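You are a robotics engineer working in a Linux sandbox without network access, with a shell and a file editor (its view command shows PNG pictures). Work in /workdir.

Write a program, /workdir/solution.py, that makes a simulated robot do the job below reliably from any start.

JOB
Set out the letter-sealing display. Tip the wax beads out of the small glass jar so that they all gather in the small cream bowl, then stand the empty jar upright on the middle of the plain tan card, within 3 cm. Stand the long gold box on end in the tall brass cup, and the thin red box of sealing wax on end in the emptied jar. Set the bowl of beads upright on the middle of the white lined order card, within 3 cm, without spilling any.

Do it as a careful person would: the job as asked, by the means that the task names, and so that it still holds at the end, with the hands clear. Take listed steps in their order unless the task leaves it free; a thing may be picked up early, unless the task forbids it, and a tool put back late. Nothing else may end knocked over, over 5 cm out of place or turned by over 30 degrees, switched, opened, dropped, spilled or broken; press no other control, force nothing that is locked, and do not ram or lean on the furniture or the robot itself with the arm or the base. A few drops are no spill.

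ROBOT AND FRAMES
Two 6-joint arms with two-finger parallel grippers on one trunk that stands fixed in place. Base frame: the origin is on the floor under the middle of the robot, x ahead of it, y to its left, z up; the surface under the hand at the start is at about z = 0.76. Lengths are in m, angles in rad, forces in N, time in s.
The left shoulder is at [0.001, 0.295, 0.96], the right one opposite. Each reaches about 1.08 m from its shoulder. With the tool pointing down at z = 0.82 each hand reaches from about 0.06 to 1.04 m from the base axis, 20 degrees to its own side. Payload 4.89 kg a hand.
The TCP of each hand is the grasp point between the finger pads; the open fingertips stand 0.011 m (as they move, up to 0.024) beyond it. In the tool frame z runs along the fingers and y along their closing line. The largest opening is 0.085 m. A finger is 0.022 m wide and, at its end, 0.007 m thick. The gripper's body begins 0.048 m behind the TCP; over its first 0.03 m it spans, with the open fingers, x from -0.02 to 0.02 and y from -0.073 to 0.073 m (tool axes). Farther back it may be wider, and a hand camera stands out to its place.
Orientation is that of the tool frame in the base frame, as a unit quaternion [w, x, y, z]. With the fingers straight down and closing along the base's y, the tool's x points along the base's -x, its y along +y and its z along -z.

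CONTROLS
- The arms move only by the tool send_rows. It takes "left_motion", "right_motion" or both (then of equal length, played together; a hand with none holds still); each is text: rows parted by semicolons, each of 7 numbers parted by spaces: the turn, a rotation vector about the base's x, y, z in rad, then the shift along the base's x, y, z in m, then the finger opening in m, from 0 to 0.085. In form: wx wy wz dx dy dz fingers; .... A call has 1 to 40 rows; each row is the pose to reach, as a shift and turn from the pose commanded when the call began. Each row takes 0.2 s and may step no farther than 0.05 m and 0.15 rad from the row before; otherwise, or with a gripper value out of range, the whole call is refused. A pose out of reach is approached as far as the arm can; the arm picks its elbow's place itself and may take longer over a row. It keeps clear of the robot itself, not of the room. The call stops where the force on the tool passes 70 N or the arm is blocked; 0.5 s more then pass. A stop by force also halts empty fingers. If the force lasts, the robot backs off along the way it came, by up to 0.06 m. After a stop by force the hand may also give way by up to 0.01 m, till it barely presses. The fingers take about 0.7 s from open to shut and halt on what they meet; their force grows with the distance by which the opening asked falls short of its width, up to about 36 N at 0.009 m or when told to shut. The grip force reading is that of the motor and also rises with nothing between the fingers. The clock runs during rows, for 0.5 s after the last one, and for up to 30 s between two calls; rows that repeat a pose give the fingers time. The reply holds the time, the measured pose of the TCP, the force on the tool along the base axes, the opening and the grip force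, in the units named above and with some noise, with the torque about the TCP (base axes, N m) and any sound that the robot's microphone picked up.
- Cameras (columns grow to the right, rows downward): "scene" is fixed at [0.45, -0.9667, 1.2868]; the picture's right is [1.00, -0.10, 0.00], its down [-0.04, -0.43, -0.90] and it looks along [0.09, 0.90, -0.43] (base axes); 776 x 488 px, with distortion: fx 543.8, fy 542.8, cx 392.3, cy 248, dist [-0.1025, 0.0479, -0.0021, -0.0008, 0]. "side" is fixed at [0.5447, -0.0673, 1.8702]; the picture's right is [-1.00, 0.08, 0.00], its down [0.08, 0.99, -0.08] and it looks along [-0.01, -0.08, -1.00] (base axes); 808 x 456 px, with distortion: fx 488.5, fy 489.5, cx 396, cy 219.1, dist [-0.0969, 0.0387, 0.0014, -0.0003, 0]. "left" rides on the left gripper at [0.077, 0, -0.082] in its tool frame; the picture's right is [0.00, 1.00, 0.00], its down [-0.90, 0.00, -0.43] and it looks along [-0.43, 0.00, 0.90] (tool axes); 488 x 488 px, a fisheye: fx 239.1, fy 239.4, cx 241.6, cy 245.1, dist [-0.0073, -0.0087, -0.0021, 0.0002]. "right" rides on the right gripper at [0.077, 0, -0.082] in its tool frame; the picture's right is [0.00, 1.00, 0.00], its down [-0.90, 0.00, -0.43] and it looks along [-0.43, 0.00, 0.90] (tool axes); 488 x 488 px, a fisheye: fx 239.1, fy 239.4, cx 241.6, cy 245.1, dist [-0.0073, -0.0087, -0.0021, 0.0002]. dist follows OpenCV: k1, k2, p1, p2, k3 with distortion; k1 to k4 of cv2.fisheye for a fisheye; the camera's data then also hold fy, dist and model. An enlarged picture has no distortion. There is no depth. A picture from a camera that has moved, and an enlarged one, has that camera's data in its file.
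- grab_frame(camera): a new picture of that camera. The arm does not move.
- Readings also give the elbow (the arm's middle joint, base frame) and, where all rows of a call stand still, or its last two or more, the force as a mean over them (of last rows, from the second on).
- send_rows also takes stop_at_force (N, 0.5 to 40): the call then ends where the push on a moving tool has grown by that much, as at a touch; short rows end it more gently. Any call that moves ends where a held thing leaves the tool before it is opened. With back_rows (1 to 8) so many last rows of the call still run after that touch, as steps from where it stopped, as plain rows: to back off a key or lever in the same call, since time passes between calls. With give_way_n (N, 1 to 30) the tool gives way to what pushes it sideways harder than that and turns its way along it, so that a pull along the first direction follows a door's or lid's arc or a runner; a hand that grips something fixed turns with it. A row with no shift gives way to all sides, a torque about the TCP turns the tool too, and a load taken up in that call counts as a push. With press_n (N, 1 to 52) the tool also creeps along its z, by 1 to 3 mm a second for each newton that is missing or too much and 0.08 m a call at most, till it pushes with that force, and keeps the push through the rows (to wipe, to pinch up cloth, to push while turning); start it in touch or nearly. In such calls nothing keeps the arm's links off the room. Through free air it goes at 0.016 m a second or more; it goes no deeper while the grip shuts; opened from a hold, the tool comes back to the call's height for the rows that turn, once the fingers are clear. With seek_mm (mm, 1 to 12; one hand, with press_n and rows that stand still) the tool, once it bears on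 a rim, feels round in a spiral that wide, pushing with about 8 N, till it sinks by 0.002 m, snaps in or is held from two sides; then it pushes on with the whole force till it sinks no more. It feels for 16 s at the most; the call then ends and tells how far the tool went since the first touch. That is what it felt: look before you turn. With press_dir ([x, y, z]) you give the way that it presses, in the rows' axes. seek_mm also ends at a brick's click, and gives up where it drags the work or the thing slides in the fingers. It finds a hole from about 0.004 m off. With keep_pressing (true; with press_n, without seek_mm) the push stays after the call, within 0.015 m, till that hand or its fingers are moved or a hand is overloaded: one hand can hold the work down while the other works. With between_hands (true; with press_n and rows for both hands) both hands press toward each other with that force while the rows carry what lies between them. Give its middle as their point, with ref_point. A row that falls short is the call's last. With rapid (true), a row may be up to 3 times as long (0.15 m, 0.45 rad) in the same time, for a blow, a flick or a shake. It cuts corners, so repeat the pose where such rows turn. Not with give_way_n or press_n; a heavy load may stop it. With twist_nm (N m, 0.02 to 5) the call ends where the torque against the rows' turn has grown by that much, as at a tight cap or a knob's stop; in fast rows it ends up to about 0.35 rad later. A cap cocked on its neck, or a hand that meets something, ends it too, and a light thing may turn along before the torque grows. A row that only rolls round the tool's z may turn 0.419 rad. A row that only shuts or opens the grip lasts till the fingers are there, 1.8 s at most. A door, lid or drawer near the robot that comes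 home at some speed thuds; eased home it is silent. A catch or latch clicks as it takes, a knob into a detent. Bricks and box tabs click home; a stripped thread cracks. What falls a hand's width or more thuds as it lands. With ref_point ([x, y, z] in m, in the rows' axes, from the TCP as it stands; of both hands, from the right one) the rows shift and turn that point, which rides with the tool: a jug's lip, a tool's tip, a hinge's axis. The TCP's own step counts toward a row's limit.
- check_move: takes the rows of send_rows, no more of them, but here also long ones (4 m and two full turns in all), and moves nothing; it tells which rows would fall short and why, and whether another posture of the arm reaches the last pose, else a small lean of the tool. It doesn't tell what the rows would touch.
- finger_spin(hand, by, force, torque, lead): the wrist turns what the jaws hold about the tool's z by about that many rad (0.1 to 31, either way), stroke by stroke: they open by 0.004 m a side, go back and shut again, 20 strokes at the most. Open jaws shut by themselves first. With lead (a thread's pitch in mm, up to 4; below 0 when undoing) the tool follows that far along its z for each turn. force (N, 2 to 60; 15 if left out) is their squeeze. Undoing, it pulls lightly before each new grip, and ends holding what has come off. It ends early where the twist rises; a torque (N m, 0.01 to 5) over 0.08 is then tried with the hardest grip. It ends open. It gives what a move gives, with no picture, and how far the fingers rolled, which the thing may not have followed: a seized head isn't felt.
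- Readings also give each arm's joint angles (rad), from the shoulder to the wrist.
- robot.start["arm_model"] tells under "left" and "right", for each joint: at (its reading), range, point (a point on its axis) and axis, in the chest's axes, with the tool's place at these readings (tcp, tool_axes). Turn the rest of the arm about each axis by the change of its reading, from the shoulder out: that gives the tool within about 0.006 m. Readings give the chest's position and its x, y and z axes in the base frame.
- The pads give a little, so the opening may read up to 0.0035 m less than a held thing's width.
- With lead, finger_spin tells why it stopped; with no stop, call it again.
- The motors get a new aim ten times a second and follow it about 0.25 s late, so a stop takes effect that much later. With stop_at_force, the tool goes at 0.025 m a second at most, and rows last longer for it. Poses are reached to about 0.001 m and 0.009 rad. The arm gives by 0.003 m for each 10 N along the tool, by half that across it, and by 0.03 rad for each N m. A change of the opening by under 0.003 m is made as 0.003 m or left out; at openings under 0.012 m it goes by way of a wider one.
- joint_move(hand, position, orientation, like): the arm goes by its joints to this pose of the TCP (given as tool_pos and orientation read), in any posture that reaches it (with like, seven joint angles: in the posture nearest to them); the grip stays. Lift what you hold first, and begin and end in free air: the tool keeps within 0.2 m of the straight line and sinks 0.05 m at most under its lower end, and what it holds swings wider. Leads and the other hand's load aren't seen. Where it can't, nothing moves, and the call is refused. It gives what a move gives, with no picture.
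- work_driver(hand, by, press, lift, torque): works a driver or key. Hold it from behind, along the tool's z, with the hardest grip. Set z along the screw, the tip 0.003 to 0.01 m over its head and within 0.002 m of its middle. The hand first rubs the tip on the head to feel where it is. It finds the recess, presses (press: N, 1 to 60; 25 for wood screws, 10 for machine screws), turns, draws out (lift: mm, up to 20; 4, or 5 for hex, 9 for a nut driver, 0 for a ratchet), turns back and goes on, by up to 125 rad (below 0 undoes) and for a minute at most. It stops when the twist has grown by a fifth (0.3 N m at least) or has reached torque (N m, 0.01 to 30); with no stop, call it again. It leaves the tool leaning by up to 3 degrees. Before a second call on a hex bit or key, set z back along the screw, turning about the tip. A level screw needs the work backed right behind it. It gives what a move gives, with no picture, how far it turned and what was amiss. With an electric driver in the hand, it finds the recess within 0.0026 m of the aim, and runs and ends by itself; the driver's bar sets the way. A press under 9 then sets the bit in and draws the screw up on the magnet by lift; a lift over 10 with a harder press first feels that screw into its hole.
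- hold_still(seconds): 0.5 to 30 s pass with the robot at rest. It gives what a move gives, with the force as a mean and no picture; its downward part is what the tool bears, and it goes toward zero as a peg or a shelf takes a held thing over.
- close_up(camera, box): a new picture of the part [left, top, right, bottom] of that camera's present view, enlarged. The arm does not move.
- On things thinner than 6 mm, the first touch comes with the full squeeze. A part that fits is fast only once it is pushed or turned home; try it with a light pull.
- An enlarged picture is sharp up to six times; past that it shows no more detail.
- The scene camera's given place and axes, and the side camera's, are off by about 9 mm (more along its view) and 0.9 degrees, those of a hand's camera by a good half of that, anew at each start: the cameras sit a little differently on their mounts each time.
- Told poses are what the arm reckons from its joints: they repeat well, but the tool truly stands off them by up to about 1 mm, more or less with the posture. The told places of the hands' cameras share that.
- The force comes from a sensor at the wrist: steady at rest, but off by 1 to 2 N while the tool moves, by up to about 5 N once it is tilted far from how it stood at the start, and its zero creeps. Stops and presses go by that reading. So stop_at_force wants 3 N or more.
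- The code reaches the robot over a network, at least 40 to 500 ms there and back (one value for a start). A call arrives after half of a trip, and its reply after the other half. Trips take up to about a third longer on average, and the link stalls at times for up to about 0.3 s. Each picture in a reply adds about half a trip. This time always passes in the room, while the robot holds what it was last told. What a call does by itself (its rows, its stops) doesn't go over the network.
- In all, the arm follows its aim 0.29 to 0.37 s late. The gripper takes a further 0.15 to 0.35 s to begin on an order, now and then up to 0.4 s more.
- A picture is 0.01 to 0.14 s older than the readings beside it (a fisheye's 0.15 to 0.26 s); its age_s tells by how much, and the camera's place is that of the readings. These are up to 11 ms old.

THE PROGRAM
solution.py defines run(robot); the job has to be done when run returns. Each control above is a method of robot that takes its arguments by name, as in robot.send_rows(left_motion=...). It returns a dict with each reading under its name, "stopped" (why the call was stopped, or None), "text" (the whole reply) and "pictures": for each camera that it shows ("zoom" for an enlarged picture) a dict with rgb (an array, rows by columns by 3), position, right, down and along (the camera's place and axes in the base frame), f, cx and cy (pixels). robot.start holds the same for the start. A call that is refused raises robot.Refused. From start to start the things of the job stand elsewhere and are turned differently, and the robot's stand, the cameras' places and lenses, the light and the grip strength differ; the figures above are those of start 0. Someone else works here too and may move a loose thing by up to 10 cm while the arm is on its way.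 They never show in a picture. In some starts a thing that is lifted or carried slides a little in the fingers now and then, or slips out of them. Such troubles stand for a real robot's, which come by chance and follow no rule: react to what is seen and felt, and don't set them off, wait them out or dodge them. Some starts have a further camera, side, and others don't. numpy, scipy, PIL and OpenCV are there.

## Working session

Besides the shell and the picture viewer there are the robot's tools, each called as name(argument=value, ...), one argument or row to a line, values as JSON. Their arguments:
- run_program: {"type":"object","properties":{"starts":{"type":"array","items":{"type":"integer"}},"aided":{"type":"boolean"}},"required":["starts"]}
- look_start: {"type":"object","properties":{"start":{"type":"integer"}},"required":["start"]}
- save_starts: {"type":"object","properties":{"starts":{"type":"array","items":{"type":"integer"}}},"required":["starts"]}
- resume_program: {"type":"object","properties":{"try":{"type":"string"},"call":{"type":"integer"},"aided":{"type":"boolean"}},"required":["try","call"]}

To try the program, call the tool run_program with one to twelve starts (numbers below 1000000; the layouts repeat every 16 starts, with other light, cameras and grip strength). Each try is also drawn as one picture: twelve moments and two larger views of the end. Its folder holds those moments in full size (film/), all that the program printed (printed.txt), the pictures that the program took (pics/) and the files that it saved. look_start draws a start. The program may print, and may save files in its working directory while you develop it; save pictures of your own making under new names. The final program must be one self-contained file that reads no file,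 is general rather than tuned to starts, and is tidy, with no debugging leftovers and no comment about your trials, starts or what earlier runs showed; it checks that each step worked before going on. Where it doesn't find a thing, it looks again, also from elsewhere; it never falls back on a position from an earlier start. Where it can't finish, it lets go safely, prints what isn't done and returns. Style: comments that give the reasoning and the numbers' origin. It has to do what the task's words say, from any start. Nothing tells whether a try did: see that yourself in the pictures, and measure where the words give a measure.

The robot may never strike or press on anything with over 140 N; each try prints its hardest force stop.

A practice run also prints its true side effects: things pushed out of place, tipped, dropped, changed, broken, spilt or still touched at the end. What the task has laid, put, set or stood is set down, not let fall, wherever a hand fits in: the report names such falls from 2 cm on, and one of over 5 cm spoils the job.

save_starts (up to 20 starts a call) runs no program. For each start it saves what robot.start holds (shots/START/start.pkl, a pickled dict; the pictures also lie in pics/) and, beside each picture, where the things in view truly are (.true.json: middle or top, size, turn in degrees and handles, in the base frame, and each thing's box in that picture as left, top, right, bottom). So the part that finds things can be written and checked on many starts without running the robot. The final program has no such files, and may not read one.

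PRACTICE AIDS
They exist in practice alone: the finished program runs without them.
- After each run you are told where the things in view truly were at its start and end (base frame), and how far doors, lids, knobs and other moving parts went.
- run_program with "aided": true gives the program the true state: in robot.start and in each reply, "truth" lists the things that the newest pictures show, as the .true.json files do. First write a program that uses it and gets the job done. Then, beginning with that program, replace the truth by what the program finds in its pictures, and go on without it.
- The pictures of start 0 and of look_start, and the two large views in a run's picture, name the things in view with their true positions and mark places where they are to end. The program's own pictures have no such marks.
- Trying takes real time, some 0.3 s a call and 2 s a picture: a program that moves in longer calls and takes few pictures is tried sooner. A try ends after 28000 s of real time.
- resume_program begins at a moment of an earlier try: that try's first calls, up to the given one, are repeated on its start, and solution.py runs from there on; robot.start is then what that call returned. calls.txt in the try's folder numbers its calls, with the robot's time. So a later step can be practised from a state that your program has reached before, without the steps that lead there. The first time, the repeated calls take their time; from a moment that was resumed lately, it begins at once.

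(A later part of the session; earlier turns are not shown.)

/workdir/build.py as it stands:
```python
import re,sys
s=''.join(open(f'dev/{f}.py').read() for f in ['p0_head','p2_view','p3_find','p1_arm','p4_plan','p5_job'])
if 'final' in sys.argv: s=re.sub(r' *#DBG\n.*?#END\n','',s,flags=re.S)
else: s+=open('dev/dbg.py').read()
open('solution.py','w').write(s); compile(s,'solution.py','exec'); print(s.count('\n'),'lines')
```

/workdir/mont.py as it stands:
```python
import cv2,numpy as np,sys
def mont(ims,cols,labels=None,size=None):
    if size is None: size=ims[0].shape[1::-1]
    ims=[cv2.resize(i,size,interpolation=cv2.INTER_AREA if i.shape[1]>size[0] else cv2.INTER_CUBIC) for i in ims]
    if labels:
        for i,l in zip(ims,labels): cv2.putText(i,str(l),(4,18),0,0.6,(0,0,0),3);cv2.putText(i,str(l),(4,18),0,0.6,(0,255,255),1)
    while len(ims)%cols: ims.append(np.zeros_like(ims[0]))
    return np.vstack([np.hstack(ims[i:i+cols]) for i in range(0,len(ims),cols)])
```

```bash
cd /workdir && python build.py && cat lv.py ds.py t5.py t10.py && ls runs && ls
```

```text
1252 lines
from ds import *
def draw(e,size=400,mask=True):
    v=view_of(e); im=v.rgb[...,::-1].copy()
    if mask: im*=(.65+.35*v.free[...,None])
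    k=size/488; im=cv2.resize(im.astype(np.uint8),(size,size),interpolation=cv2.INTER_CUBIC)
    for key,col in(('prior',(255,0,255)),('thing',(0,255,0))):
        t=unser(e[key])
        if t is not None:
            for u in v.pixel(t.world(t.kind.outline)): 
                u=((u+.5)*k-.5); 
                if 0<=u[0]<size-1 and 0<=u[1]<size-1: im[int(u[1]+.5),int(u[0]+.5)]=col
    return im
def load(r): return pickle.load(open(glob.glob(f'runs/*{r}/log.pkl')[-1],'rb'))
if __name__=='__main__':
    L=load(sys.argv[1]); sel=eval(sys.argv[2]) if len(sys.argv)>2 else None; size=int(sys.argv[3]) if len(sys.argv)>3 else 350
    seen=set(); E=[]
    for e in L:
        if (sel is None or e['n'] in sel) and (e['n'] not in seen or sel is not None and len(sel)<7): E.append(e); seen.add(e['n'])
    cv2.imwrite('v/a.png',mont([draw(e,size) for e in E],1760//size,['%d %s'%(e['n'],e['what']) for e in E]))
import pickle,glob,os,time,sys
for f in ['p0_head','p2_view','p3_find','p1_arm','p4_plan','p5_job','dbg']: exec(compile(open(f'dev/{f}.py').read(),f,'exec'))
from mont import mont
def say(*a): pass
FS=sorted(glob.glob('runs/00[45]*/survey.pkl'))
def cam_in_tool(st,side):
    c,R=camera_pose(st['pictures'][side]); T=Rotation.from_quat(np.roll(st[side+'_orientation'],-1)).as_matrix()
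    return T.T@(c-st[side+'_tool_pos']),T.T@R
def get(f):
    d=pickle.load(open(f,'rb')); vs=[]; c=f.replace('survey.pkl','mounts.pkl')
    ms=pickle.load(open(c,'rb')) if os.path.exists(c) else {}
    for side in('right','left'):
        v=[View(p,cam_in_tool(d['start'],side),ms.get(side,np.zeros(6)),OPEN) for p in d[side]]
        if side not in ms: ms[side]=calibrate(v)
        vs+=v
    pickle.dump(ms,open(c,'wb'))
    return vs,d['truth']
ALLK=[JAR,BOWL,CUP,TAN_CARD,ORDER_CARD]+GOLD_BOX+RED_BOX
def unser(t):
    if t is None: return None
    k=[k for k in ALLK if k.name==t[0] and k.size==t[1]] or [k for k in ALLK if k.name==t[0]]
    return Thing(k[0],t[3],t[4],t[5])
class Fake:
    def __init__(s,start): s.start=start
def job_of(f):
    c=f.replace('survey.pkl','job.pkl'); d=pickle.load(open(f,'rb')); j=Job(Fake(d['start'])); j.poured=False
    if not os.path.exists(c):
        j.take_in(get(f)[0]); pickle.dump(({n:ser(t) for n,t in j.things.items()},j.relief.flat.astype(np.float16)),open(c,'wb'))
    th,flat=pickle.load(open(c,'rb')); j.relief=Relief.__new__(Relief); j.relief.flat=flat.astype(np.float32); j.things={n:unser(t) for n,t in th.items()}
    return j
def view_of(e):
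    v=View.__new__(View); v.__dict__.update(e['view']); v.rgb=v.rgb.astype(np.float32); v.free=v.free.astype(np.float32); return v
from ds import *
D=np.degrees
for f in FS[int(sys.argv[1])::int(sys.argv[2])]:
    j=job_of(f); s=f.split('/')[1][9:].ljust(3); t0=time.time()
    for name,target in(('jar','tan card'),('red box',None),('gold box','cup'),('red box','jar'),('bowl','order card')):
        if target is None and j.things['gold box'].beside(j.things[name].balls(.01,0)[:,:3]).min()>.02: continue
        c,arm,g,t=j.best_grasp(name,j.to_pour if name=='jar' else j.to_stand(name,target) if target else lambda a,g:(0,None))
        if arm is None: s+=' |'+name+' INF'; continue
        sp=j.space(arm,name); r=sp.risk(g.poses(t),hand_balls(g.opening)); p,R=g.poses(t)[-1]
        s+=' |%s%s %.1f h%.0f'%(name[0],arm.side[0].upper(),c,D(np.arctan2(t.axes[1,0],t.axes[0,0])))
        if 'box' in name: s+=' l%.0f o%.0f i%.0f z%.0f g%.0f'%(D(np.arccos(-R[2,2])),1000*g.opening,1000*((p-t.top)@t.axes[:,0]+t.kind.size[0]/2),1000*(p[2]-t.top[2]),1000*sp.last[1].min())
        near=g.poses(t)[-1]
        if target is None:
            c,sh=j.best_shift(arm,g,t,j.things['gold box']); s+=' sh%.1f %.0f,%.0f'%(c,*(1000*sh[:2])); j.things[name]=t.moved(sh); continue
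        if name=='jar':
            c,h=j.best_pour(j.space(arm,name,'bowl'),g.load,near); s+=' P%.1f h%.0f'%(c,D(h)); near=pouring(g.load,j.things['bowl'],h,[0])[0]
        c,h=j.best_stand(j.space(arm,name,target),g,g.load,j.things[target],near); s+=' S%.1f h%.0f'%(c,D(h))
        if 'box' in name: s+=' hang%.0f'%(1000*sinking(g.load,j.things[target],h,g.width)[2])
        j.things[name]=g.load.carried(*standing(g.load,j.things[target],h))
    print(s,'%.0fs'%(time.time()-t0),flush=True)
from ds import *
L=pickle.load(open('runs/008_start0/log.pkl','rb')); T=L[-1]['truth']
for n,t in T.items():
    if any(k in n for k in('greeting','gift','stamp','mug','cup','bead','box','rack','organ')): print(n,t.get('centre',t.get('top')),t['size'],t['yaw'])
for f in FS:
    j=job_of(f); tan=j.things['tan card'].top.round(2)
    out=[]
    for y in(-.09,-.05,.03,.07):
        x=np.arange(.3,.2,-.0005); P=np.column_stack([tan[0]+x,0*x+tan[1]+y,0*x+.795]); g=j.relief.gap(P); out.append(x[np.argmax(g<0)])
    print(f.split('/')[1][9:],np.round(out,4))
j=job_of([f for f in FS if 'start14' in f][0]); t=j.things['gold box']
for arm in j.arms:
  sp=j.space(arm,'gold box')
  for s in spins(t):
    best=[]
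    for g in grips(t.kind):
        sp.last=None; r=sp.risk(g.poses(s),hand_balls(g.opening))
        if sp.last: best.append((round(sp.last[1].min()*1000,1),int(sp.last[1].argmin()),round(r,1),round(j.to_stand('gold box','cup')(arm,g)[0],1)))
    print(arm.side,s.axes[:2,0],sorted(best)[-4:])
002_start0
003_start1
004_start0
004_start2
004_start3
005_start10
005_start11
005_start13
005_start14
005_start15
005_start17
005_start4
005_start5
005_start6
005_start7
005_start9
006_start0
007_start0
008_start0
009_start0
build.py
cal_test.py
camlib.py
dev
ds.py
lv.py
m1.py
m2.py
m3.py
mont.py
pics
runs
shots
solution.py
start0
t1.py
t10.py
t2.py
t3.py
t4.py
t5.py
t6.py
t7.py
t8.py
t9.py
truth.py
v
```

run_program(
  starts=[1,3,6],
  aided=true,
)

```text
start 1: the program ran to its end; ended at 383 s after 198 calls; force stops 0; side effects: none; picture: runs/010_start1/film.png
truly, at the start (base frame, m): wax bead jar middle [0.372, -0.21, 0.802], turned 49.0 degrees; small bowl middle [0.371, 0.079, 0.784], turned 124.0 degrees; kraft card middle [0.5, 0.08, 0.76], turned -93.0 degrees; gold sticker box middle [0.817, 0.133, 0.775], turned -92.0 degrees; brass cup top [0.974, -0.027, 0.764], turned -90.0 degrees; sealing wax box middle [0.812, 0.172, 0.783], turned -90.0 degrees; bead jar top [0.372, -0.21, 0.764], turned 49.0 degrees; order card middle [0.7, -0.155, 0.76], turned -88.0 degrees; sticker pack middle [0.582, 0.282, 0.825], turned -90.0 degrees; ink pad middle [0.54, -0.18, 0.768], turned -90.0 degrees; backing card middle [0.54, -0.31, 0.761], turned -92.0 degrees; sticker pack middle [0.609, 0.284, 0.822], turned -90.0 degrees; sticker pack middle [0.538, 0.305, 0.821], turned -90.0 degrees; sticker pack middle [0.524, 0.3, 0.819], turned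 -90.0 degrees; small print middle [0.694, -0.32, 0.761], its own corners [[0.625, -0.278, 0.76], [0.628, -0.367, 0.76], [0.763, -0.363, 0.76], [0.76, -0.273, 0.76]], 100% lying open; sticker pack middle [0.496, 0.295, 0.817], turned -90.0 degrees
truly, at the end (base frame, m): wax bead jar middle [0.5, 0.08, 0.803], turned 37.0 degrees; small bowl middle [0.703, -0.152, 0.785], turned 87.0 degrees; kraft card middle [0.5, 0.08, 0.76], turned -93.0 degrees; gold sticker box middle [0.98, -0.027, 0.814], turned 90.0 degrees; brass cup top [0.974, -0.027, 0.764], turned -90.0 degrees; sealing wax box middle [0.499, 0.077, 0.819], turned 162.0 degrees; bead jar top [0.5, 0.08, 0.765], turned 37.0 degrees; order card middle [0.7, -0.155, 0.76], turned -88.0 degrees; wrapping cloth middle [0.339, -0.531, 0.76], its own corners [[0.183, -0.372, 0.761], [0.181, -0.675, 0.761], [0.485, -0.683, 0.761], [0.487, -0.381, 0.761]], 100% lying open; postal scale tare button middle [0.529, -0.605, 0.779], slid to -0.0 (shut 0.0, open 0.002); sticker pack middle [0.496, 0.295, 0.817], turned -90.0 degrees; sticker pack middle [0.524, 0.3, 0.819], turned -90.0 degrees; sticker pack middle [0.538, 0.305, 0.821], turned -90.0 degrees; sticker pack middle [0.552, 0.313, 0.817], turned -90.0 degrees
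truly, parts that move: stamp frame slides from 0 (shut) to 14 (open) mm: -0 at the start, -0 to -0 on the way, -0 at the end; postal scale tare button slides from 0 (shut) to 2 (open) mm: -0 at the start, -0 to -0 on the way, -0 at the end

start 3: the program ran to its end; ended at 326 s after 180 calls; force stops 0; side effects: none; picture: runs/010_start3/film.png
truly, at the start (base frame, m): wax bead jar middle [0.398, -0.371, 0.802], turned -176.0 degrees; small bowl middle [0.376, -0.196, 0.784], turned -156.0 degrees; kraft card middle [0.55, -0.02, 0.76], turned -93.0 degrees; gold sticker box middle [0.87, -0.053, 0.775], turned 6.0 degrees; brass cup top [1.024, -0.127, 0.764], turned -90.0 degrees; sealing wax box middle [0.862, 0.072, 0.783], turned -90.0 degrees; bead jar top [0.398, -0.371, 0.764], turned -176.0 degrees; order card middle [0.75, -0.255, 0.76], turned -88.0 degrees; sticker pack middle [0.632, 0.182, 0.825], turned -90.0 degrees; sticker pack middle [0.546, 0.195, 0.817], turned -90.0 degrees; sticker pack middle [0.574, 0.2, 0.819], turned -90.0 degrees; sticker pack middle [0.588, 0.205, 0.821], turned -90.0 degrees; sticker pack middle [0.616, 0.198, 0.817], turned -90.0 degrees; sticker pack middle [0.659, 0.184, 0.822], turned -90.0 degrees; sticker pack middle [0.602, 0.213, 0.817], turned -90.0 degrees; sticker pack middle [0.645, 0.195, 0.819], turned -90.0 degrees
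truly, at the end (base frame, m): wax bead jar middle [0.552, -0.02, 0.803], turned 141.0 degrees; small bowl middle [0.772, -0.279, 0.785], turned -169.0 degrees; kraft card middle [0.55, -0.02, 0.76], turned -93.0 degrees; gold sticker box middle [1.026, -0.129, 0.814], turned 77.0 degrees; brass cup top [1.022, -0.128, 0.764], turned -90.0 degrees; sealing wax box middle [0.551, -0.02, 0.819], turned -150.0 degrees; bead jar top [0.552, -0.02, 0.765], turned 141.0 degrees; order card middle [0.752, -0.252, 0.76], turned -90.0 degrees; wrapping cloth middle [0.389, -0.631, 0.76], its own corners [[0.233, -0.472, 0.761], [0.231, -0.775, 0.761], [0.535, -0.783, 0.761], [0.537, -0.481, 0.761]], 100% lying open
truly, parts that move: postal scale tare button slides from 0 (shut) to 2 (open) mm: -0 at the start, -0 to -0 on the way, -0 at the end; stamp frame slides from 0 (shut) to 14 (open) mm: -0 at the start, -0 to -0 on the way, -0 at the end; top pink notebook cover turns from 0 (shut) to 180 (open) degrees: -0 at the start, -0 to -0 on the way, -0 at the end; bottom pink notebook cover turns from 0 (shut) to 180 (open) degrees: -0 at the start, -0 to -0 on the way, -0 at the end

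start 6: the program ran to its end; ended at 131 s after 75 calls; force stops 0; side effects: bead jar is still touched; picture: runs/010_start6/film.png
truly, at the start (base frame, m): wax bead jar middle [0.382, -0.141, 0.802], turned -137.0 degrees; small bowl middle [0.321, 0.156, 0.784], turned 63.0 degrees; kraft card middle [0.5, 0.18, 0.76], turned -93.0 degrees; gold sticker box middle [0.816, 0.125, 0.775], turned -169.0 degrees; brass cup top [0.974, 0.073, 0.764], turned -90.0 degrees; sealing wax box middle [0.812, 0.272, 0.783], turned -90.0 degrees; bead jar top [0.382, -0.141, 0.764], turned -137.0 degrees; order card middle [0.7, -0.055, 0.76], turned -88.0 degrees; sticker pack middle [0.582, 0.382, 0.825], turned -90.0 degrees; sticker pack middle [0.496, 0.395, 0.817], turned -90.0 degrees; sticker pack middle [0.524, 0.4, 0.819], turned -90.0 degrees; sticker pack middle [0.538, 0.405, 0.821], turned -90.0 degrees; sticker pack middle [0.566, 0.398, 0.817], turned -90.0 degrees; sticker pack middle [0.609, 0.384, 0.822], turned -90.0 degrees; sticker pack middle [0.595, 0.395, 0.819], turned -90.0 degrees; sticker pack middle [0.552, 0.413, 0.817], turned -90.0 degrees
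truly, at the end (base frame, m): wax bead jar middle [0.355, 0.259, 0.827], turned -77.0 degrees; small bowl middle [0.321, 0.156, 0.784], turned 63.0 degrees; kraft card middle [0.5, 0.18, 0.76], turned -93.0 degrees; gold sticker box middle [0.816, 0.125, 0.775], turned -169.0 degrees; brass cup top [0.974, 0.073, 0.764], turned -90.0 degrees; sealing wax box middle [0.812, 0.272, 0.783], turned -90.0 degrees; bead jar top [0.356, 0.26, 0.789], turned -77.0 degrees; order card middle [0.7, -0.055, 0.76], turned -88.0 degrees; sticker pack middle [0.496, 0.395, 0.817], turned -90.0 degrees; sticker pack middle [0.524, 0.4, 0.819], turned -90.0 degrees; sticker pack middle [0.538, 0.405, 0.821], turned -90.0 degrees; clear tray middle [0.552, 0.398, 0.785], turned -90.0 degrees; sticker pack middle [0.552, 0.413, 0.817], turned -90.0 degrees; sticker pack middle [0.566, 0.398, 0.817], turned -90.0 degrees; sticker pack middle [0.582, 0.382, 0.825], turned -90.0 degrees; sticker pack middle [0.595, 0.395, 0.819], turned -90.0 degrees
truly, parts that move: postal scale tare button slides from 0 (shut) to 2 (open) mm: -0 at the start, -0 to -0 on the way, -0 at the end; stamp frame slides from 0 (shut) to 14 (open) mm: -0 at the start, -0 to -0 on the way, -0 at the end; second small drawer slides from 0 (shut) to 50 (open) mm: 0 at the start, 0 to 0 on the way, 0 at the end
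Not done: the bowl is gone
```

```bash
cd /workdir && for s in 1 3 6; do echo == $s; cat runs/010_start$s/log.txt; done
```

```text
== 1
#58 t98 found jar [ 0.3719 -0.2103  0.8025] 1.00 err[-0.1 -0.3 0.5] tilt 0
#58 t98 found bowl [0.3716 0.079  0.7845] 1.00 err[0.6 0.0 0.5] tilt 0
#58 t98 found cup [ 0.9739 -0.0273  0.764 ] 0.98 err[-0.1 -0.3 0.0] tilt None
#58 t98 found tan card [0.4998 0.0805 0.7605] 1.00 err[-0.2 0.5 0.5] tilt 0
#58 t98 found order card [ 0.7007 -0.1547  0.7605] 1.00 err[0.7 0.3 0.5] tilt 0
#58 t98 found gold box [0.8166 0.134  0.7755] 1.00 err[-0.4 1.0 0.5] tilt 0
#58 t98 found red box [0.8113 0.1729 0.783 ] 1.00 err[-0.7 0.9 0.0] tilt 0
#58 t98 grasp jar cost 1.20 right head 120 lean 60 open 0.085 [ 0.3744 -0.2146  0.812 ]
#63 t123 spot jar [ 0.3725 -0.2104  0.8025] 1.00 err[0.5 -0.4 0.5] tilt 0
#66 t127 spot jar [ 0.3726 -0.2105  0.8025] 1.00 err[0.6 -0.5 0.5] tilt 0
#68 t134 width 0.0636 38.0
#70 t135 held glass jar [ 0.3722 -0.2098  0.8019] 1.00 err[0.2 0.2 -0.1] tilt 0 d[-0.6 1.1 -1.0] turn 0.6
#73 t139 held glass jar [ 0.3721 -0.2095  0.8236] 1.00 err[0.1 -0.5 -0.4] tilt 0 d[-0.0 0.0 -0.0] turn 0.0
#73 t139 pour 0.5720 96.0000
#76 t144 held glass jar [ 0.3831 -0.0287  0.8273] 1.00 err[0.1 -0.7 -0.7] tilt 0 d[0.0 -0.5 -0.1] turn 0.8
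#76 t144 spot bowl [0.3714 0.0783 0.7845] 1.00 err[0.4 -0.7 0.5] tilt 0
#79 t150 held glass jar [0.3796 0.0018 0.8425] 0.74 err[0.6 -1.2 0.5] tilt 44 d[0.1 -0.5 0.4] turn 1.8
#79 t150 spot bowl [0.3714 0.0781 0.7845] 1.00 err[0.4 -0.9 0.5] tilt 0
#82 t160 held glass jar [0.3777 0.0228 0.8501] 0.75 err[-0.3 0.8 4.1] tilt 83 d[-0.2 1.7 3.5] turn 3.9
#86 t171 held glass jar [0.3749 0.044  0.8584] 0.55 err[-0.1 -3.0 -4.6] tilt 119 d[0.7 -6.5 -6.8] turn 17.3
#89 t180 held glass jar [ 0.3834 -0.0332  0.8284] 0.95 err[0.4 -0.2 -0.6] tilt 11 d[0.5 -4.8 1.3] turn 12.1
#89 t180 stand 0.5042 108.0000
#92 t185 held glass jar [0.5002 0.0806 0.8286] 1.00 err[0.2 -0.4 -0.4] tilt 1 d[-0.2 0.5 -0.0] turn 1.8
#95 t192 STOP send_rows stopped in row 12 (right hand): the force on the tool changed by as much as was asked; the commanded pose now lies on the row's line, as far along as the tool got
#95 t192 down stopped in row 12 (right hand): the force on the tool changed by as much as was asked; the commanded pose now lies on the row's line, as far along as the tool got hang 0.0000 height -0.0008 [-1.6 -1.4 -0.4]
#97 t193 held glass jar [0.5003 0.0796 0.8034] 0.95 err[0.3 -0.4 -0.6] tilt 1 d[0.1 -0.3 0.1] turn 0.5
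#101 t200 left jar [0.5002 0.0801 0.8029] 0.95 err[0.2 0.1 -0.1] tilt 0
#101 t200 grasp red box cost 2.48 right head 0 lean 29 open 0.021 [0.7813 0.1729 0.8147]
#105 t212 spot red box [0.8114 0.1713 0.783 ] 1.00 err[-0.6 -0.7 0.0] tilt 0
#108 t216 spot red box [0.8116 0.171  0.783 ] 1.00 err[-0.4 -1.0 0.0] tilt 0
#110 t222 width 0.0140 39.3
#112 t223 held red box [0.8118 0.1713 0.7835] 1.00 err[-0.2 -0.7 0.5] tilt 0 d[0.0 0.0 0.6] turn 6.6
#112 t223 shift 1.4094 [0.0077 0.0238 0.    ]
#115 t230 STOP send_rows stopped in row 10 (right hand): the force on the tool changed by as much as was asked; the commanded pose now lies on the row's line, as far along as the tool got
#119 t237 left red box [0.819  0.1948 0.7831] 1.00 err[-1.0 -0.2 0.1] tilt 0
#119 t237 grasp gold box cost 4.38 right head -2 lean 29 open 0.052 [0.7746 0.1353 0.7984]
#123 t242 spot gold box [0.8164 0.1319 0.7755] 0.92 err[-0.6 -1.1 0.5] tilt 0
#126 t246 spot gold box [0.8168 0.1318 0.7755] 1.00 err[-0.2 -1.2 0.5] tilt 0
#128 t252 width 0.0371 38.1
#130 t254 held gold box [0.817  0.1314 0.7746] 1.00 err[0.0 -0.6 -0.4] tilt 0 d[-0.0 0.0 -1.2] turn 0.1
#133 t259 held gold box [0.8031 0.1324 0.8891] 0.42 err[1.1 -0.6 -2.9] tilt 0 d[1.0 -0.0 -1.8] turn 0.6
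#133 t259 stand 2.0562 180.0000
#136 t266 held gold box [ 0.9845 -0.0267  0.9267] 0.62 err[4.5 0.3 -2.3] tilt 91 d[2.9 0.0 -0.4] turn 4.8
#136 t266 spot cup [ 0.9749 -0.0269  0.764 ] 0.86 err[0.9 0.1 -46.0] tilt 0
#139 t277 down None hang 0.0150 height 0.0150 [-2.3 -1.  -0.5]
#141 t278 held gold box [ 0.9825 -0.0271  0.8283] 0.00 err[4.5 -0.1 -1.7] tilt 95 d[0.0 0.0 0.0] turn 0.0
#145 t286 left gold box [ 0.9829 -0.0269  0.829 ] 0.62 err[2.9 0.1 15.0] tilt 90
#145 t286 grasp red box cost 1.14 right head 0 lean 29 open 0.028 [0.7818 0.1948 0.809 ]
#149 t295 spot red box [0.8181 0.1939 0.7831] 1.00 err[-1.9 -1.1 0.1] tilt 0
#152 t299 spot red box [0.8186 0.194  0.7831] 1.00 err[-1.4 -1.0 0.1] tilt 0
#154 t304 width 0.0140 38.9
#156 t306 held red box [0.8194 0.1936 0.7819] 1.00 err[-0.6 -0.4 -1.1] tilt 0 d[0.3 0.0 -1.2] turn 5.0
#159 t311 held red box [0.8103 0.1938 0.8925] 0.34 err[6.3 -0.2 -6.5] tilt 0 d[6.2 0.0 -5.6] turn 4.7
#159 t311 stand 0.6102 252.0000
#162 t317 held red box [0.4964 0.0678 0.896 ] 0.25 err[-3.6 -12.2 -23.0] tilt 88 d[-3.8 -11.8 -22.1] turn 42.9
#162 t317 spot jar [0.4998 0.0786 0.8029] 0.90 err[-0.2 -1.4 -0.1] tilt 0
#165 t327 down None hang 0.0034 height 0.0034 [-1.7 -1.6 -1.4]
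#167 t328 held red box [0.4997 0.0789 0.8217] 0.00 err[-0.3 -0.1 -0.3] tilt 88 d[0.0 0.0 0.0] turn 0.0
#171 t336 left red box [0.4998 0.0788 0.8218] 1.00 err[0.8 1.8 2.8] tilt 90
#171 t336 grasp bowl cost 0.21 right head -132 lean 17 open 0.020 [0.3336 0.0362 0.8185]
#175 t342 spot bowl [0.3704 0.0766 0.7845] 1.00 err[-0.6 -2.4 0.5] tilt 0
#178 t346 spot bowl [0.3704 0.0767 0.7845] 0.87 err[-0.6 -2.3 0.5] tilt 0
#180 t352 width 0.0051 37.5
#182 t353 held cream bowl [0.3683 0.0691 0.7898] 0.81 err[-2.7 -8.9 2.8] tilt 4 d[-1.8 -7.3 5.8] turn 7.2
#185 t356 held cream bowl [0.3686 0.0696 0.8115] 0.81 err[-2.4 -8.4 1.5] tilt 4 d[0.3 0.6 -0.8] turn 1.1
#185 t356 stand 0.1374 192.0000
#188 t363 held cream bowl [ 0.7036 -0.1525  0.8071] 0.44 err[-3.4 -3.5 -0.9] tilt 5 d[2.9 2.1 -3.7] turn 3.1
#191 t370 STOP send_rows stopped in row 12 (right hand): the force on the tool changed by as much as was asked; the commanded pose now lies on the row's line, as far along as the tool got
#191 t370 down stopped in row 12 (right hand): the force on the tool changed by as much as was asked; the commanded pose now lies on the row's line, as far along as the tool got hang 0.0000 height -0.0004 [ 0.2  0.  -1.2]
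#193 t371 held cream bowl [ 0.7033 -0.1539  0.7848] 0.53 err[-1.7 -2.9 -2.2] tilt 4 d[2.7 0.9 -1.1] turn 1.8
#197 t378 left bowl [ 0.7033 -0.1528  0.7841] 0.53 err[0.3 -0.8 -0.9] tilt 0
#198 t383 end
== 3
#58 t92 found jar [ 0.399  -0.3714  0.8025] 1.00 err[1.0 -0.4 0.5] tilt 0
#58 t92 found bowl [ 0.3768 -0.1977  0.7845] 1.00 err[0.8 -1.7 0.5] tilt 0
#58 t92 found cup [ 1.0242 -0.1276  0.764 ] 0.79 err[0.2 -0.6 0.0] tilt None
#58 t92 found tan card [ 0.551  -0.0208  0.7605] 1.00 err[1.0 -0.8 0.5] tilt 0
#58 t92 found order card [ 0.7496 -0.2555  0.7605] 1.00 err[-0.4 -0.5 0.5] tilt 0
#58 t92 found gold box [ 0.8692 -0.0537  0.7755] 1.00 err[-0.8 -0.7 0.5] tilt 0
#58 t92 found red box [0.861  0.0716 0.783 ] 1.00 err[-1.0 -0.4 0.0] tilt 0
#58 t92 grasp jar cost 0.91 right head 168 lean 60 open 0.085 [ 0.4039 -0.3724  0.812 ]
#63 t116 spot jar [ 0.3995 -0.3716  0.8025] 1.00 err[1.5 -0.6 0.5] tilt 0
#66 t120 spot jar [ 0.3995 -0.3711  0.8025] 1.00 err[1.5 -0.1 0.5] tilt 0
#68 t126 width 0.0636 45.0
#70 t127 held glass jar [ 0.3988 -0.3706  0.8018] 1.00 err[0.8 0.4 -0.2] tilt 0 d[-2.2 0.5 -1.4] turn 0.4
#73 t130 held glass jar [ 0.3987 -0.3705  0.823 ] 1.00 err[0.7 0.5 -1.0] tilt 0 d[0.2 -0.0 0.1] turn 0.3
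#73 t130 pour 0.3264 108.0000
#76 t135 held glass jar [ 0.4119 -0.3011  0.8268] 1.00 err[1.9 -1.1 -0.2] tilt 0 d[0.3 -0.9 0.3] turn 1.1
#76 t135 spot bowl [ 0.3767 -0.1975  0.7845] 1.00 err[0.7 -1.5 0.5] tilt 0
#79 t141 held glass jar [ 0.4017 -0.2706  0.842 ] 0.92 err[0.7 -1.6 1.0] tilt 44 d[0.1 -0.4 0.2] turn 0.7
#79 t141 spot bowl [ 0.3768 -0.1965  0.7845] 0.91 err[0.8 -0.5 0.5] tilt 0
#82 t151 held glass jar [ 0.3965 -0.2521  0.8419] 0.65 err[1.5 -2.1 -4.1] tilt 83 d[0.5 -1.6 -4.4] turn 5.3
#86 t162 held glass jar [ 0.3856 -0.2215  0.8649] 0.82 err[0.6 -1.5 -1.1] tilt 128 d[-0.4 1.1 1.0] turn 3.5
#89 t169 held glass jar [ 0.4119 -0.301   0.8285] 1.00 err[0.9 -2.0 -0.5] tilt 0 d[0.6 -1.9 1.9] turn 0.7
#89 t169 stand 0.4470 120.0000
#92 t176 held glass jar [ 0.5519 -0.0215  0.8282] 0.95 err[0.9 -0.5 -0.8] tilt 1 d[-0.1 0.2 -0.5] turn 2.0
#95 t182 STOP send_rows stopped in row 12 (right hand): the force on the tool changed by as much as was asked; the commanded pose now lies on the row's line, as far along as the tool got
#95 t182 down stopped in row 12 (right hand): the force on the tool changed by as much as was asked; the commanded pose now lies on the row's line, as far along as the tool got hang 0.0000 height -0.0010 [-0.7  0.9  2. ]
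#97 t183 held glass jar [ 0.5526 -0.0212  0.8032] 1.00 err[1.6 -1.2 -0.8] tilt 1 d[0.2 -0.4 0.2] turn 0.6
#101 t190 left jar [ 0.5515 -0.0206  0.8027] 1.00 err[-0.5 -0.6 -0.3] tilt 0
#101 t190 grasp gold box cost 4.45 right head 96 lean 29 open 0.052 [ 0.8734 -0.0954  0.7984]
#105 t196 spot gold box [ 0.8705 -0.0539  0.7755] 1.00 err[0.5 -0.9 0.5] tilt 0
#108 t199 spot gold box [ 0.8708 -0.054   0.7755] 1.00 err[0.8 -1.0 0.5] tilt 0
#110 t205 width 0.0372 44.3
#112 t206 held gold box [ 0.8716 -0.0537  0.7739] 1.00 err[0.6 -0.7 -1.1] tilt 0 d[-0.1 1.1 -2.1] turn 1.2
#115 t211 held gold box [ 0.873  -0.0684  0.8906] 0.88 err[1.0 -1.4 -0.4] tilt 0 d[-0.0 0.1 0.6] turn 1.0
#115 t211 stand 1.5975 168.0000
#118 t216 held gold box [ 1.0359 -0.1308  0.9254] 0.43 err[4.9 -0.8 -2.6] tilt 91 d[4.7 -1.0 -1.8] turn 1.3
#118 t216 spot cup [ 1.0244 -0.1273  0.764 ] 0.76 err[0.4 -0.3 -46.0] tilt 0
#121 t226 down None hang 0.0097 height 0.0097 [ 0.5 -0.7 -3. ]
#123 t227 held gold box [ 1.0319 -0.1295  0.8184] 0.15 err[4.9 -0.5 -6.6] tilt 92 d[-0.1 0.0 -4.3] turn 0.0
#127 t234 left gold box [ 1.0322 -0.129   0.8237] 0.43 err[6.2 0.0 9.7] tilt 90
#127 t234 grasp red box cost 2.40 right head 0 lean 22 open 0.021 [0.821  0.0714 0.8048]
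#131 t244 spot red box [0.862  0.0708 0.783 ] 1.00 err[-0.0 -1.2 0.0] tilt 0
#134 t248 spot red box [0.8617 0.0707 0.783 ] 1.00 err[-0.3 -1.3 0.0] tilt 0
#136 t253 width 0.0141 44.7
#138 t254 held red box [0.8616 0.0696 0.7821] 1.00 err[-0.4 -1.4 -0.9] tilt 0 d[-1.4 -0.0 -1.3] turn 2.1
#141 t259 held red box [0.8494 0.0693 0.9016] 0.47 err[-1.6 -0.7 0.6] tilt 0 d[-0.7 -0.0 1.9] turn 0.8
#141 t259 stand 0.6400 300.0000
#144 t265 held red box [ 0.5512 -0.0214  0.9166] 0.97 err[0.2 -1.4 -0.4] tilt 91 d[-0.7 1.2 -0.5] turn 2.2
#144 t265 spot jar [ 0.5524 -0.0228  0.8027] 0.77 err[0.4 -2.8 -0.3] tilt 0
#147 t274 down None hang 0.0025 height 0.0025 [-1.6  0.9  1.8]
#149 t275 held red box [ 0.554  -0.0266  0.8204] 0.03 err[2.0 -3.6 0.4] tilt 94 d[1.3 -2.3 0.4] turn 23.3
#153 t282 left red box [ 0.5521 -0.0225  0.8208] 0.97 err[1.1 -2.5 1.8] tilt 90
#153 t282 grasp bowl cost 0.25 right head -48 lean 17 open 0.020 [ 0.4146 -0.2385  0.8185]
#157 t288 spot bowl [ 0.3761 -0.1979  0.7845] 1.00 err[0.1 -1.9 0.5] tilt 0
#160 t292 spot bowl [ 0.3759 -0.1975  0.7845] 0.81 err[-0.1 -1.5 0.5] tilt 0
#162 t296 width 0.0053 42.7
#164 t298 held cream bowl [ 0.3536 -0.183   0.7593] 0.29 err[-22.4 14.0 -27.7] tilt 4 d[-22.4 16.0 -24.6] turn 31.2
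#167 t301 held cream bowl [ 0.3464 -0.1833  0.7761] 0.40 err[-28.6 13.7 -32.9] tilt 4 d[-29.4 15.6 -30.1] turn 36.6
#167 t301 stand 0.1003 300.0000
#170 t308 held cream bowl [ 0.7537 -0.259   0.8265] 0.12 err[2.7 10.0 -27.5] tilt 34 d[4.3 -2.4 16.7] turn 16.1
#173 t315 down None hang 0.0000 height -0.0040 [ 0.1  0.1 -2. ]
#175 t316 held cream bowl [ 0.754  -0.259   0.8015] 0.12 err[3.0 10.0 -24.5] tilt 34 d[4.6 -2.1 20.5] turn 18.9
#179 t322 left bowl [ 0.7496 -0.2555  0.7815] 0.40 err[-22.4 23.5 -3.5] tilt 0
#180 t326 end
== 6
#58 t88 found jar [ 0.3818 -0.1418  0.8025] 1.00 err[-0.2 -0.8 0.5] tilt 0
#58 t88 found bowl [0.3222 0.1566 0.7845] 1.00 err[1.2 0.6 0.5] tilt 0
#58 t88 found cup [0.9754 0.0728 0.764 ] 0.98 err[1.4 -0.2 0.0] tilt None
#58 t88 found tan card [0.5004 0.1808 0.7605] 1.00 err[0.4 0.8 0.5] tilt 0
#58 t88 found order card [ 0.6989 -0.0558  0.7605] 1.00 err[-1.1 -0.8 0.5] tilt 0
#58 t88 found gold box [0.8157 0.1245 0.7755] 1.00 err[-0.3 -0.5 0.5] tilt 0
#58 t88 found red box [0.8117 0.2724 0.783 ] 0.90 err[-0.3 0.4 0.0] tilt 0
#58 t88 grasp jar cost 1.18 left head -168 lean 60 open 0.085 [ 0.3867 -0.1407  0.812 ]
#62 t110 spot jar [ 0.3823 -0.1411  0.8025] 1.00 err[0.3 -0.1 0.5] tilt 0
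#65 t113 spot jar [ 0.3826 -0.1407  0.8025] 1.00 err[0.6 0.3 0.5] tilt 0
#67 t119 width 0.0633 31.4
#69 t120 held glass jar [ 0.3814 -0.1413  0.8026] 0.98 err[-0.6 -0.3 0.6] tilt 0 d[-1.1 -0.2 -1.1] turn 2.2
#72 t123 held glass jar [ 0.3812 -0.1413  0.8242] 0.98 err[-0.8 -0.3 0.2] tilt 0 d[-0.0 -0.0 -0.0] turn 0.1
#72 t123 pour 0.5090 252.0000
#75 t131 held glass jar [0.3559 0.2571 0.8263] 0.86 err[0.9 -1.9 -0.7] tilt 2 d[-0.3 -1.0 -0.9] turn 1.1
#75 t131 spot bowl NONE
#75 t131 end
```

View /workdir/runs/010_start1/film.png

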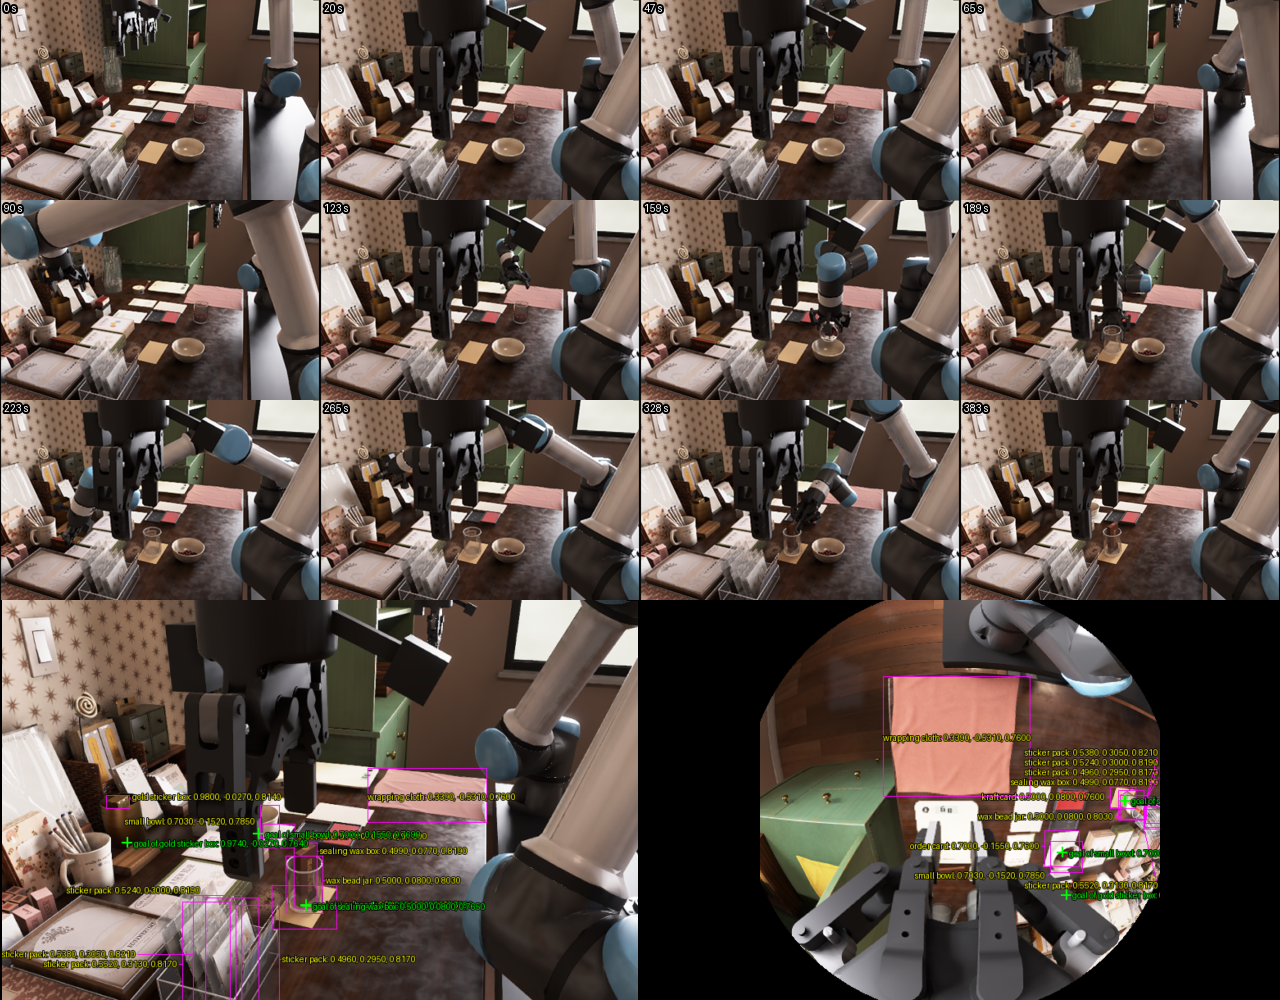

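```bash
cd /workdir && python lv.py 010_start1 "[70,76,79,82,86,89,112,130,133,136,141,145,156,159,162,167,171,182,188,197]" 350 && cp v/a.png v/b.png && python lv.py 010_start3 "[157,160,164,167,170,175,179,118,144,153]" 350 && cp v/a.png v/c.png && python lv.py 010_start6 "[75]" 600
```

```text
(no output)
```

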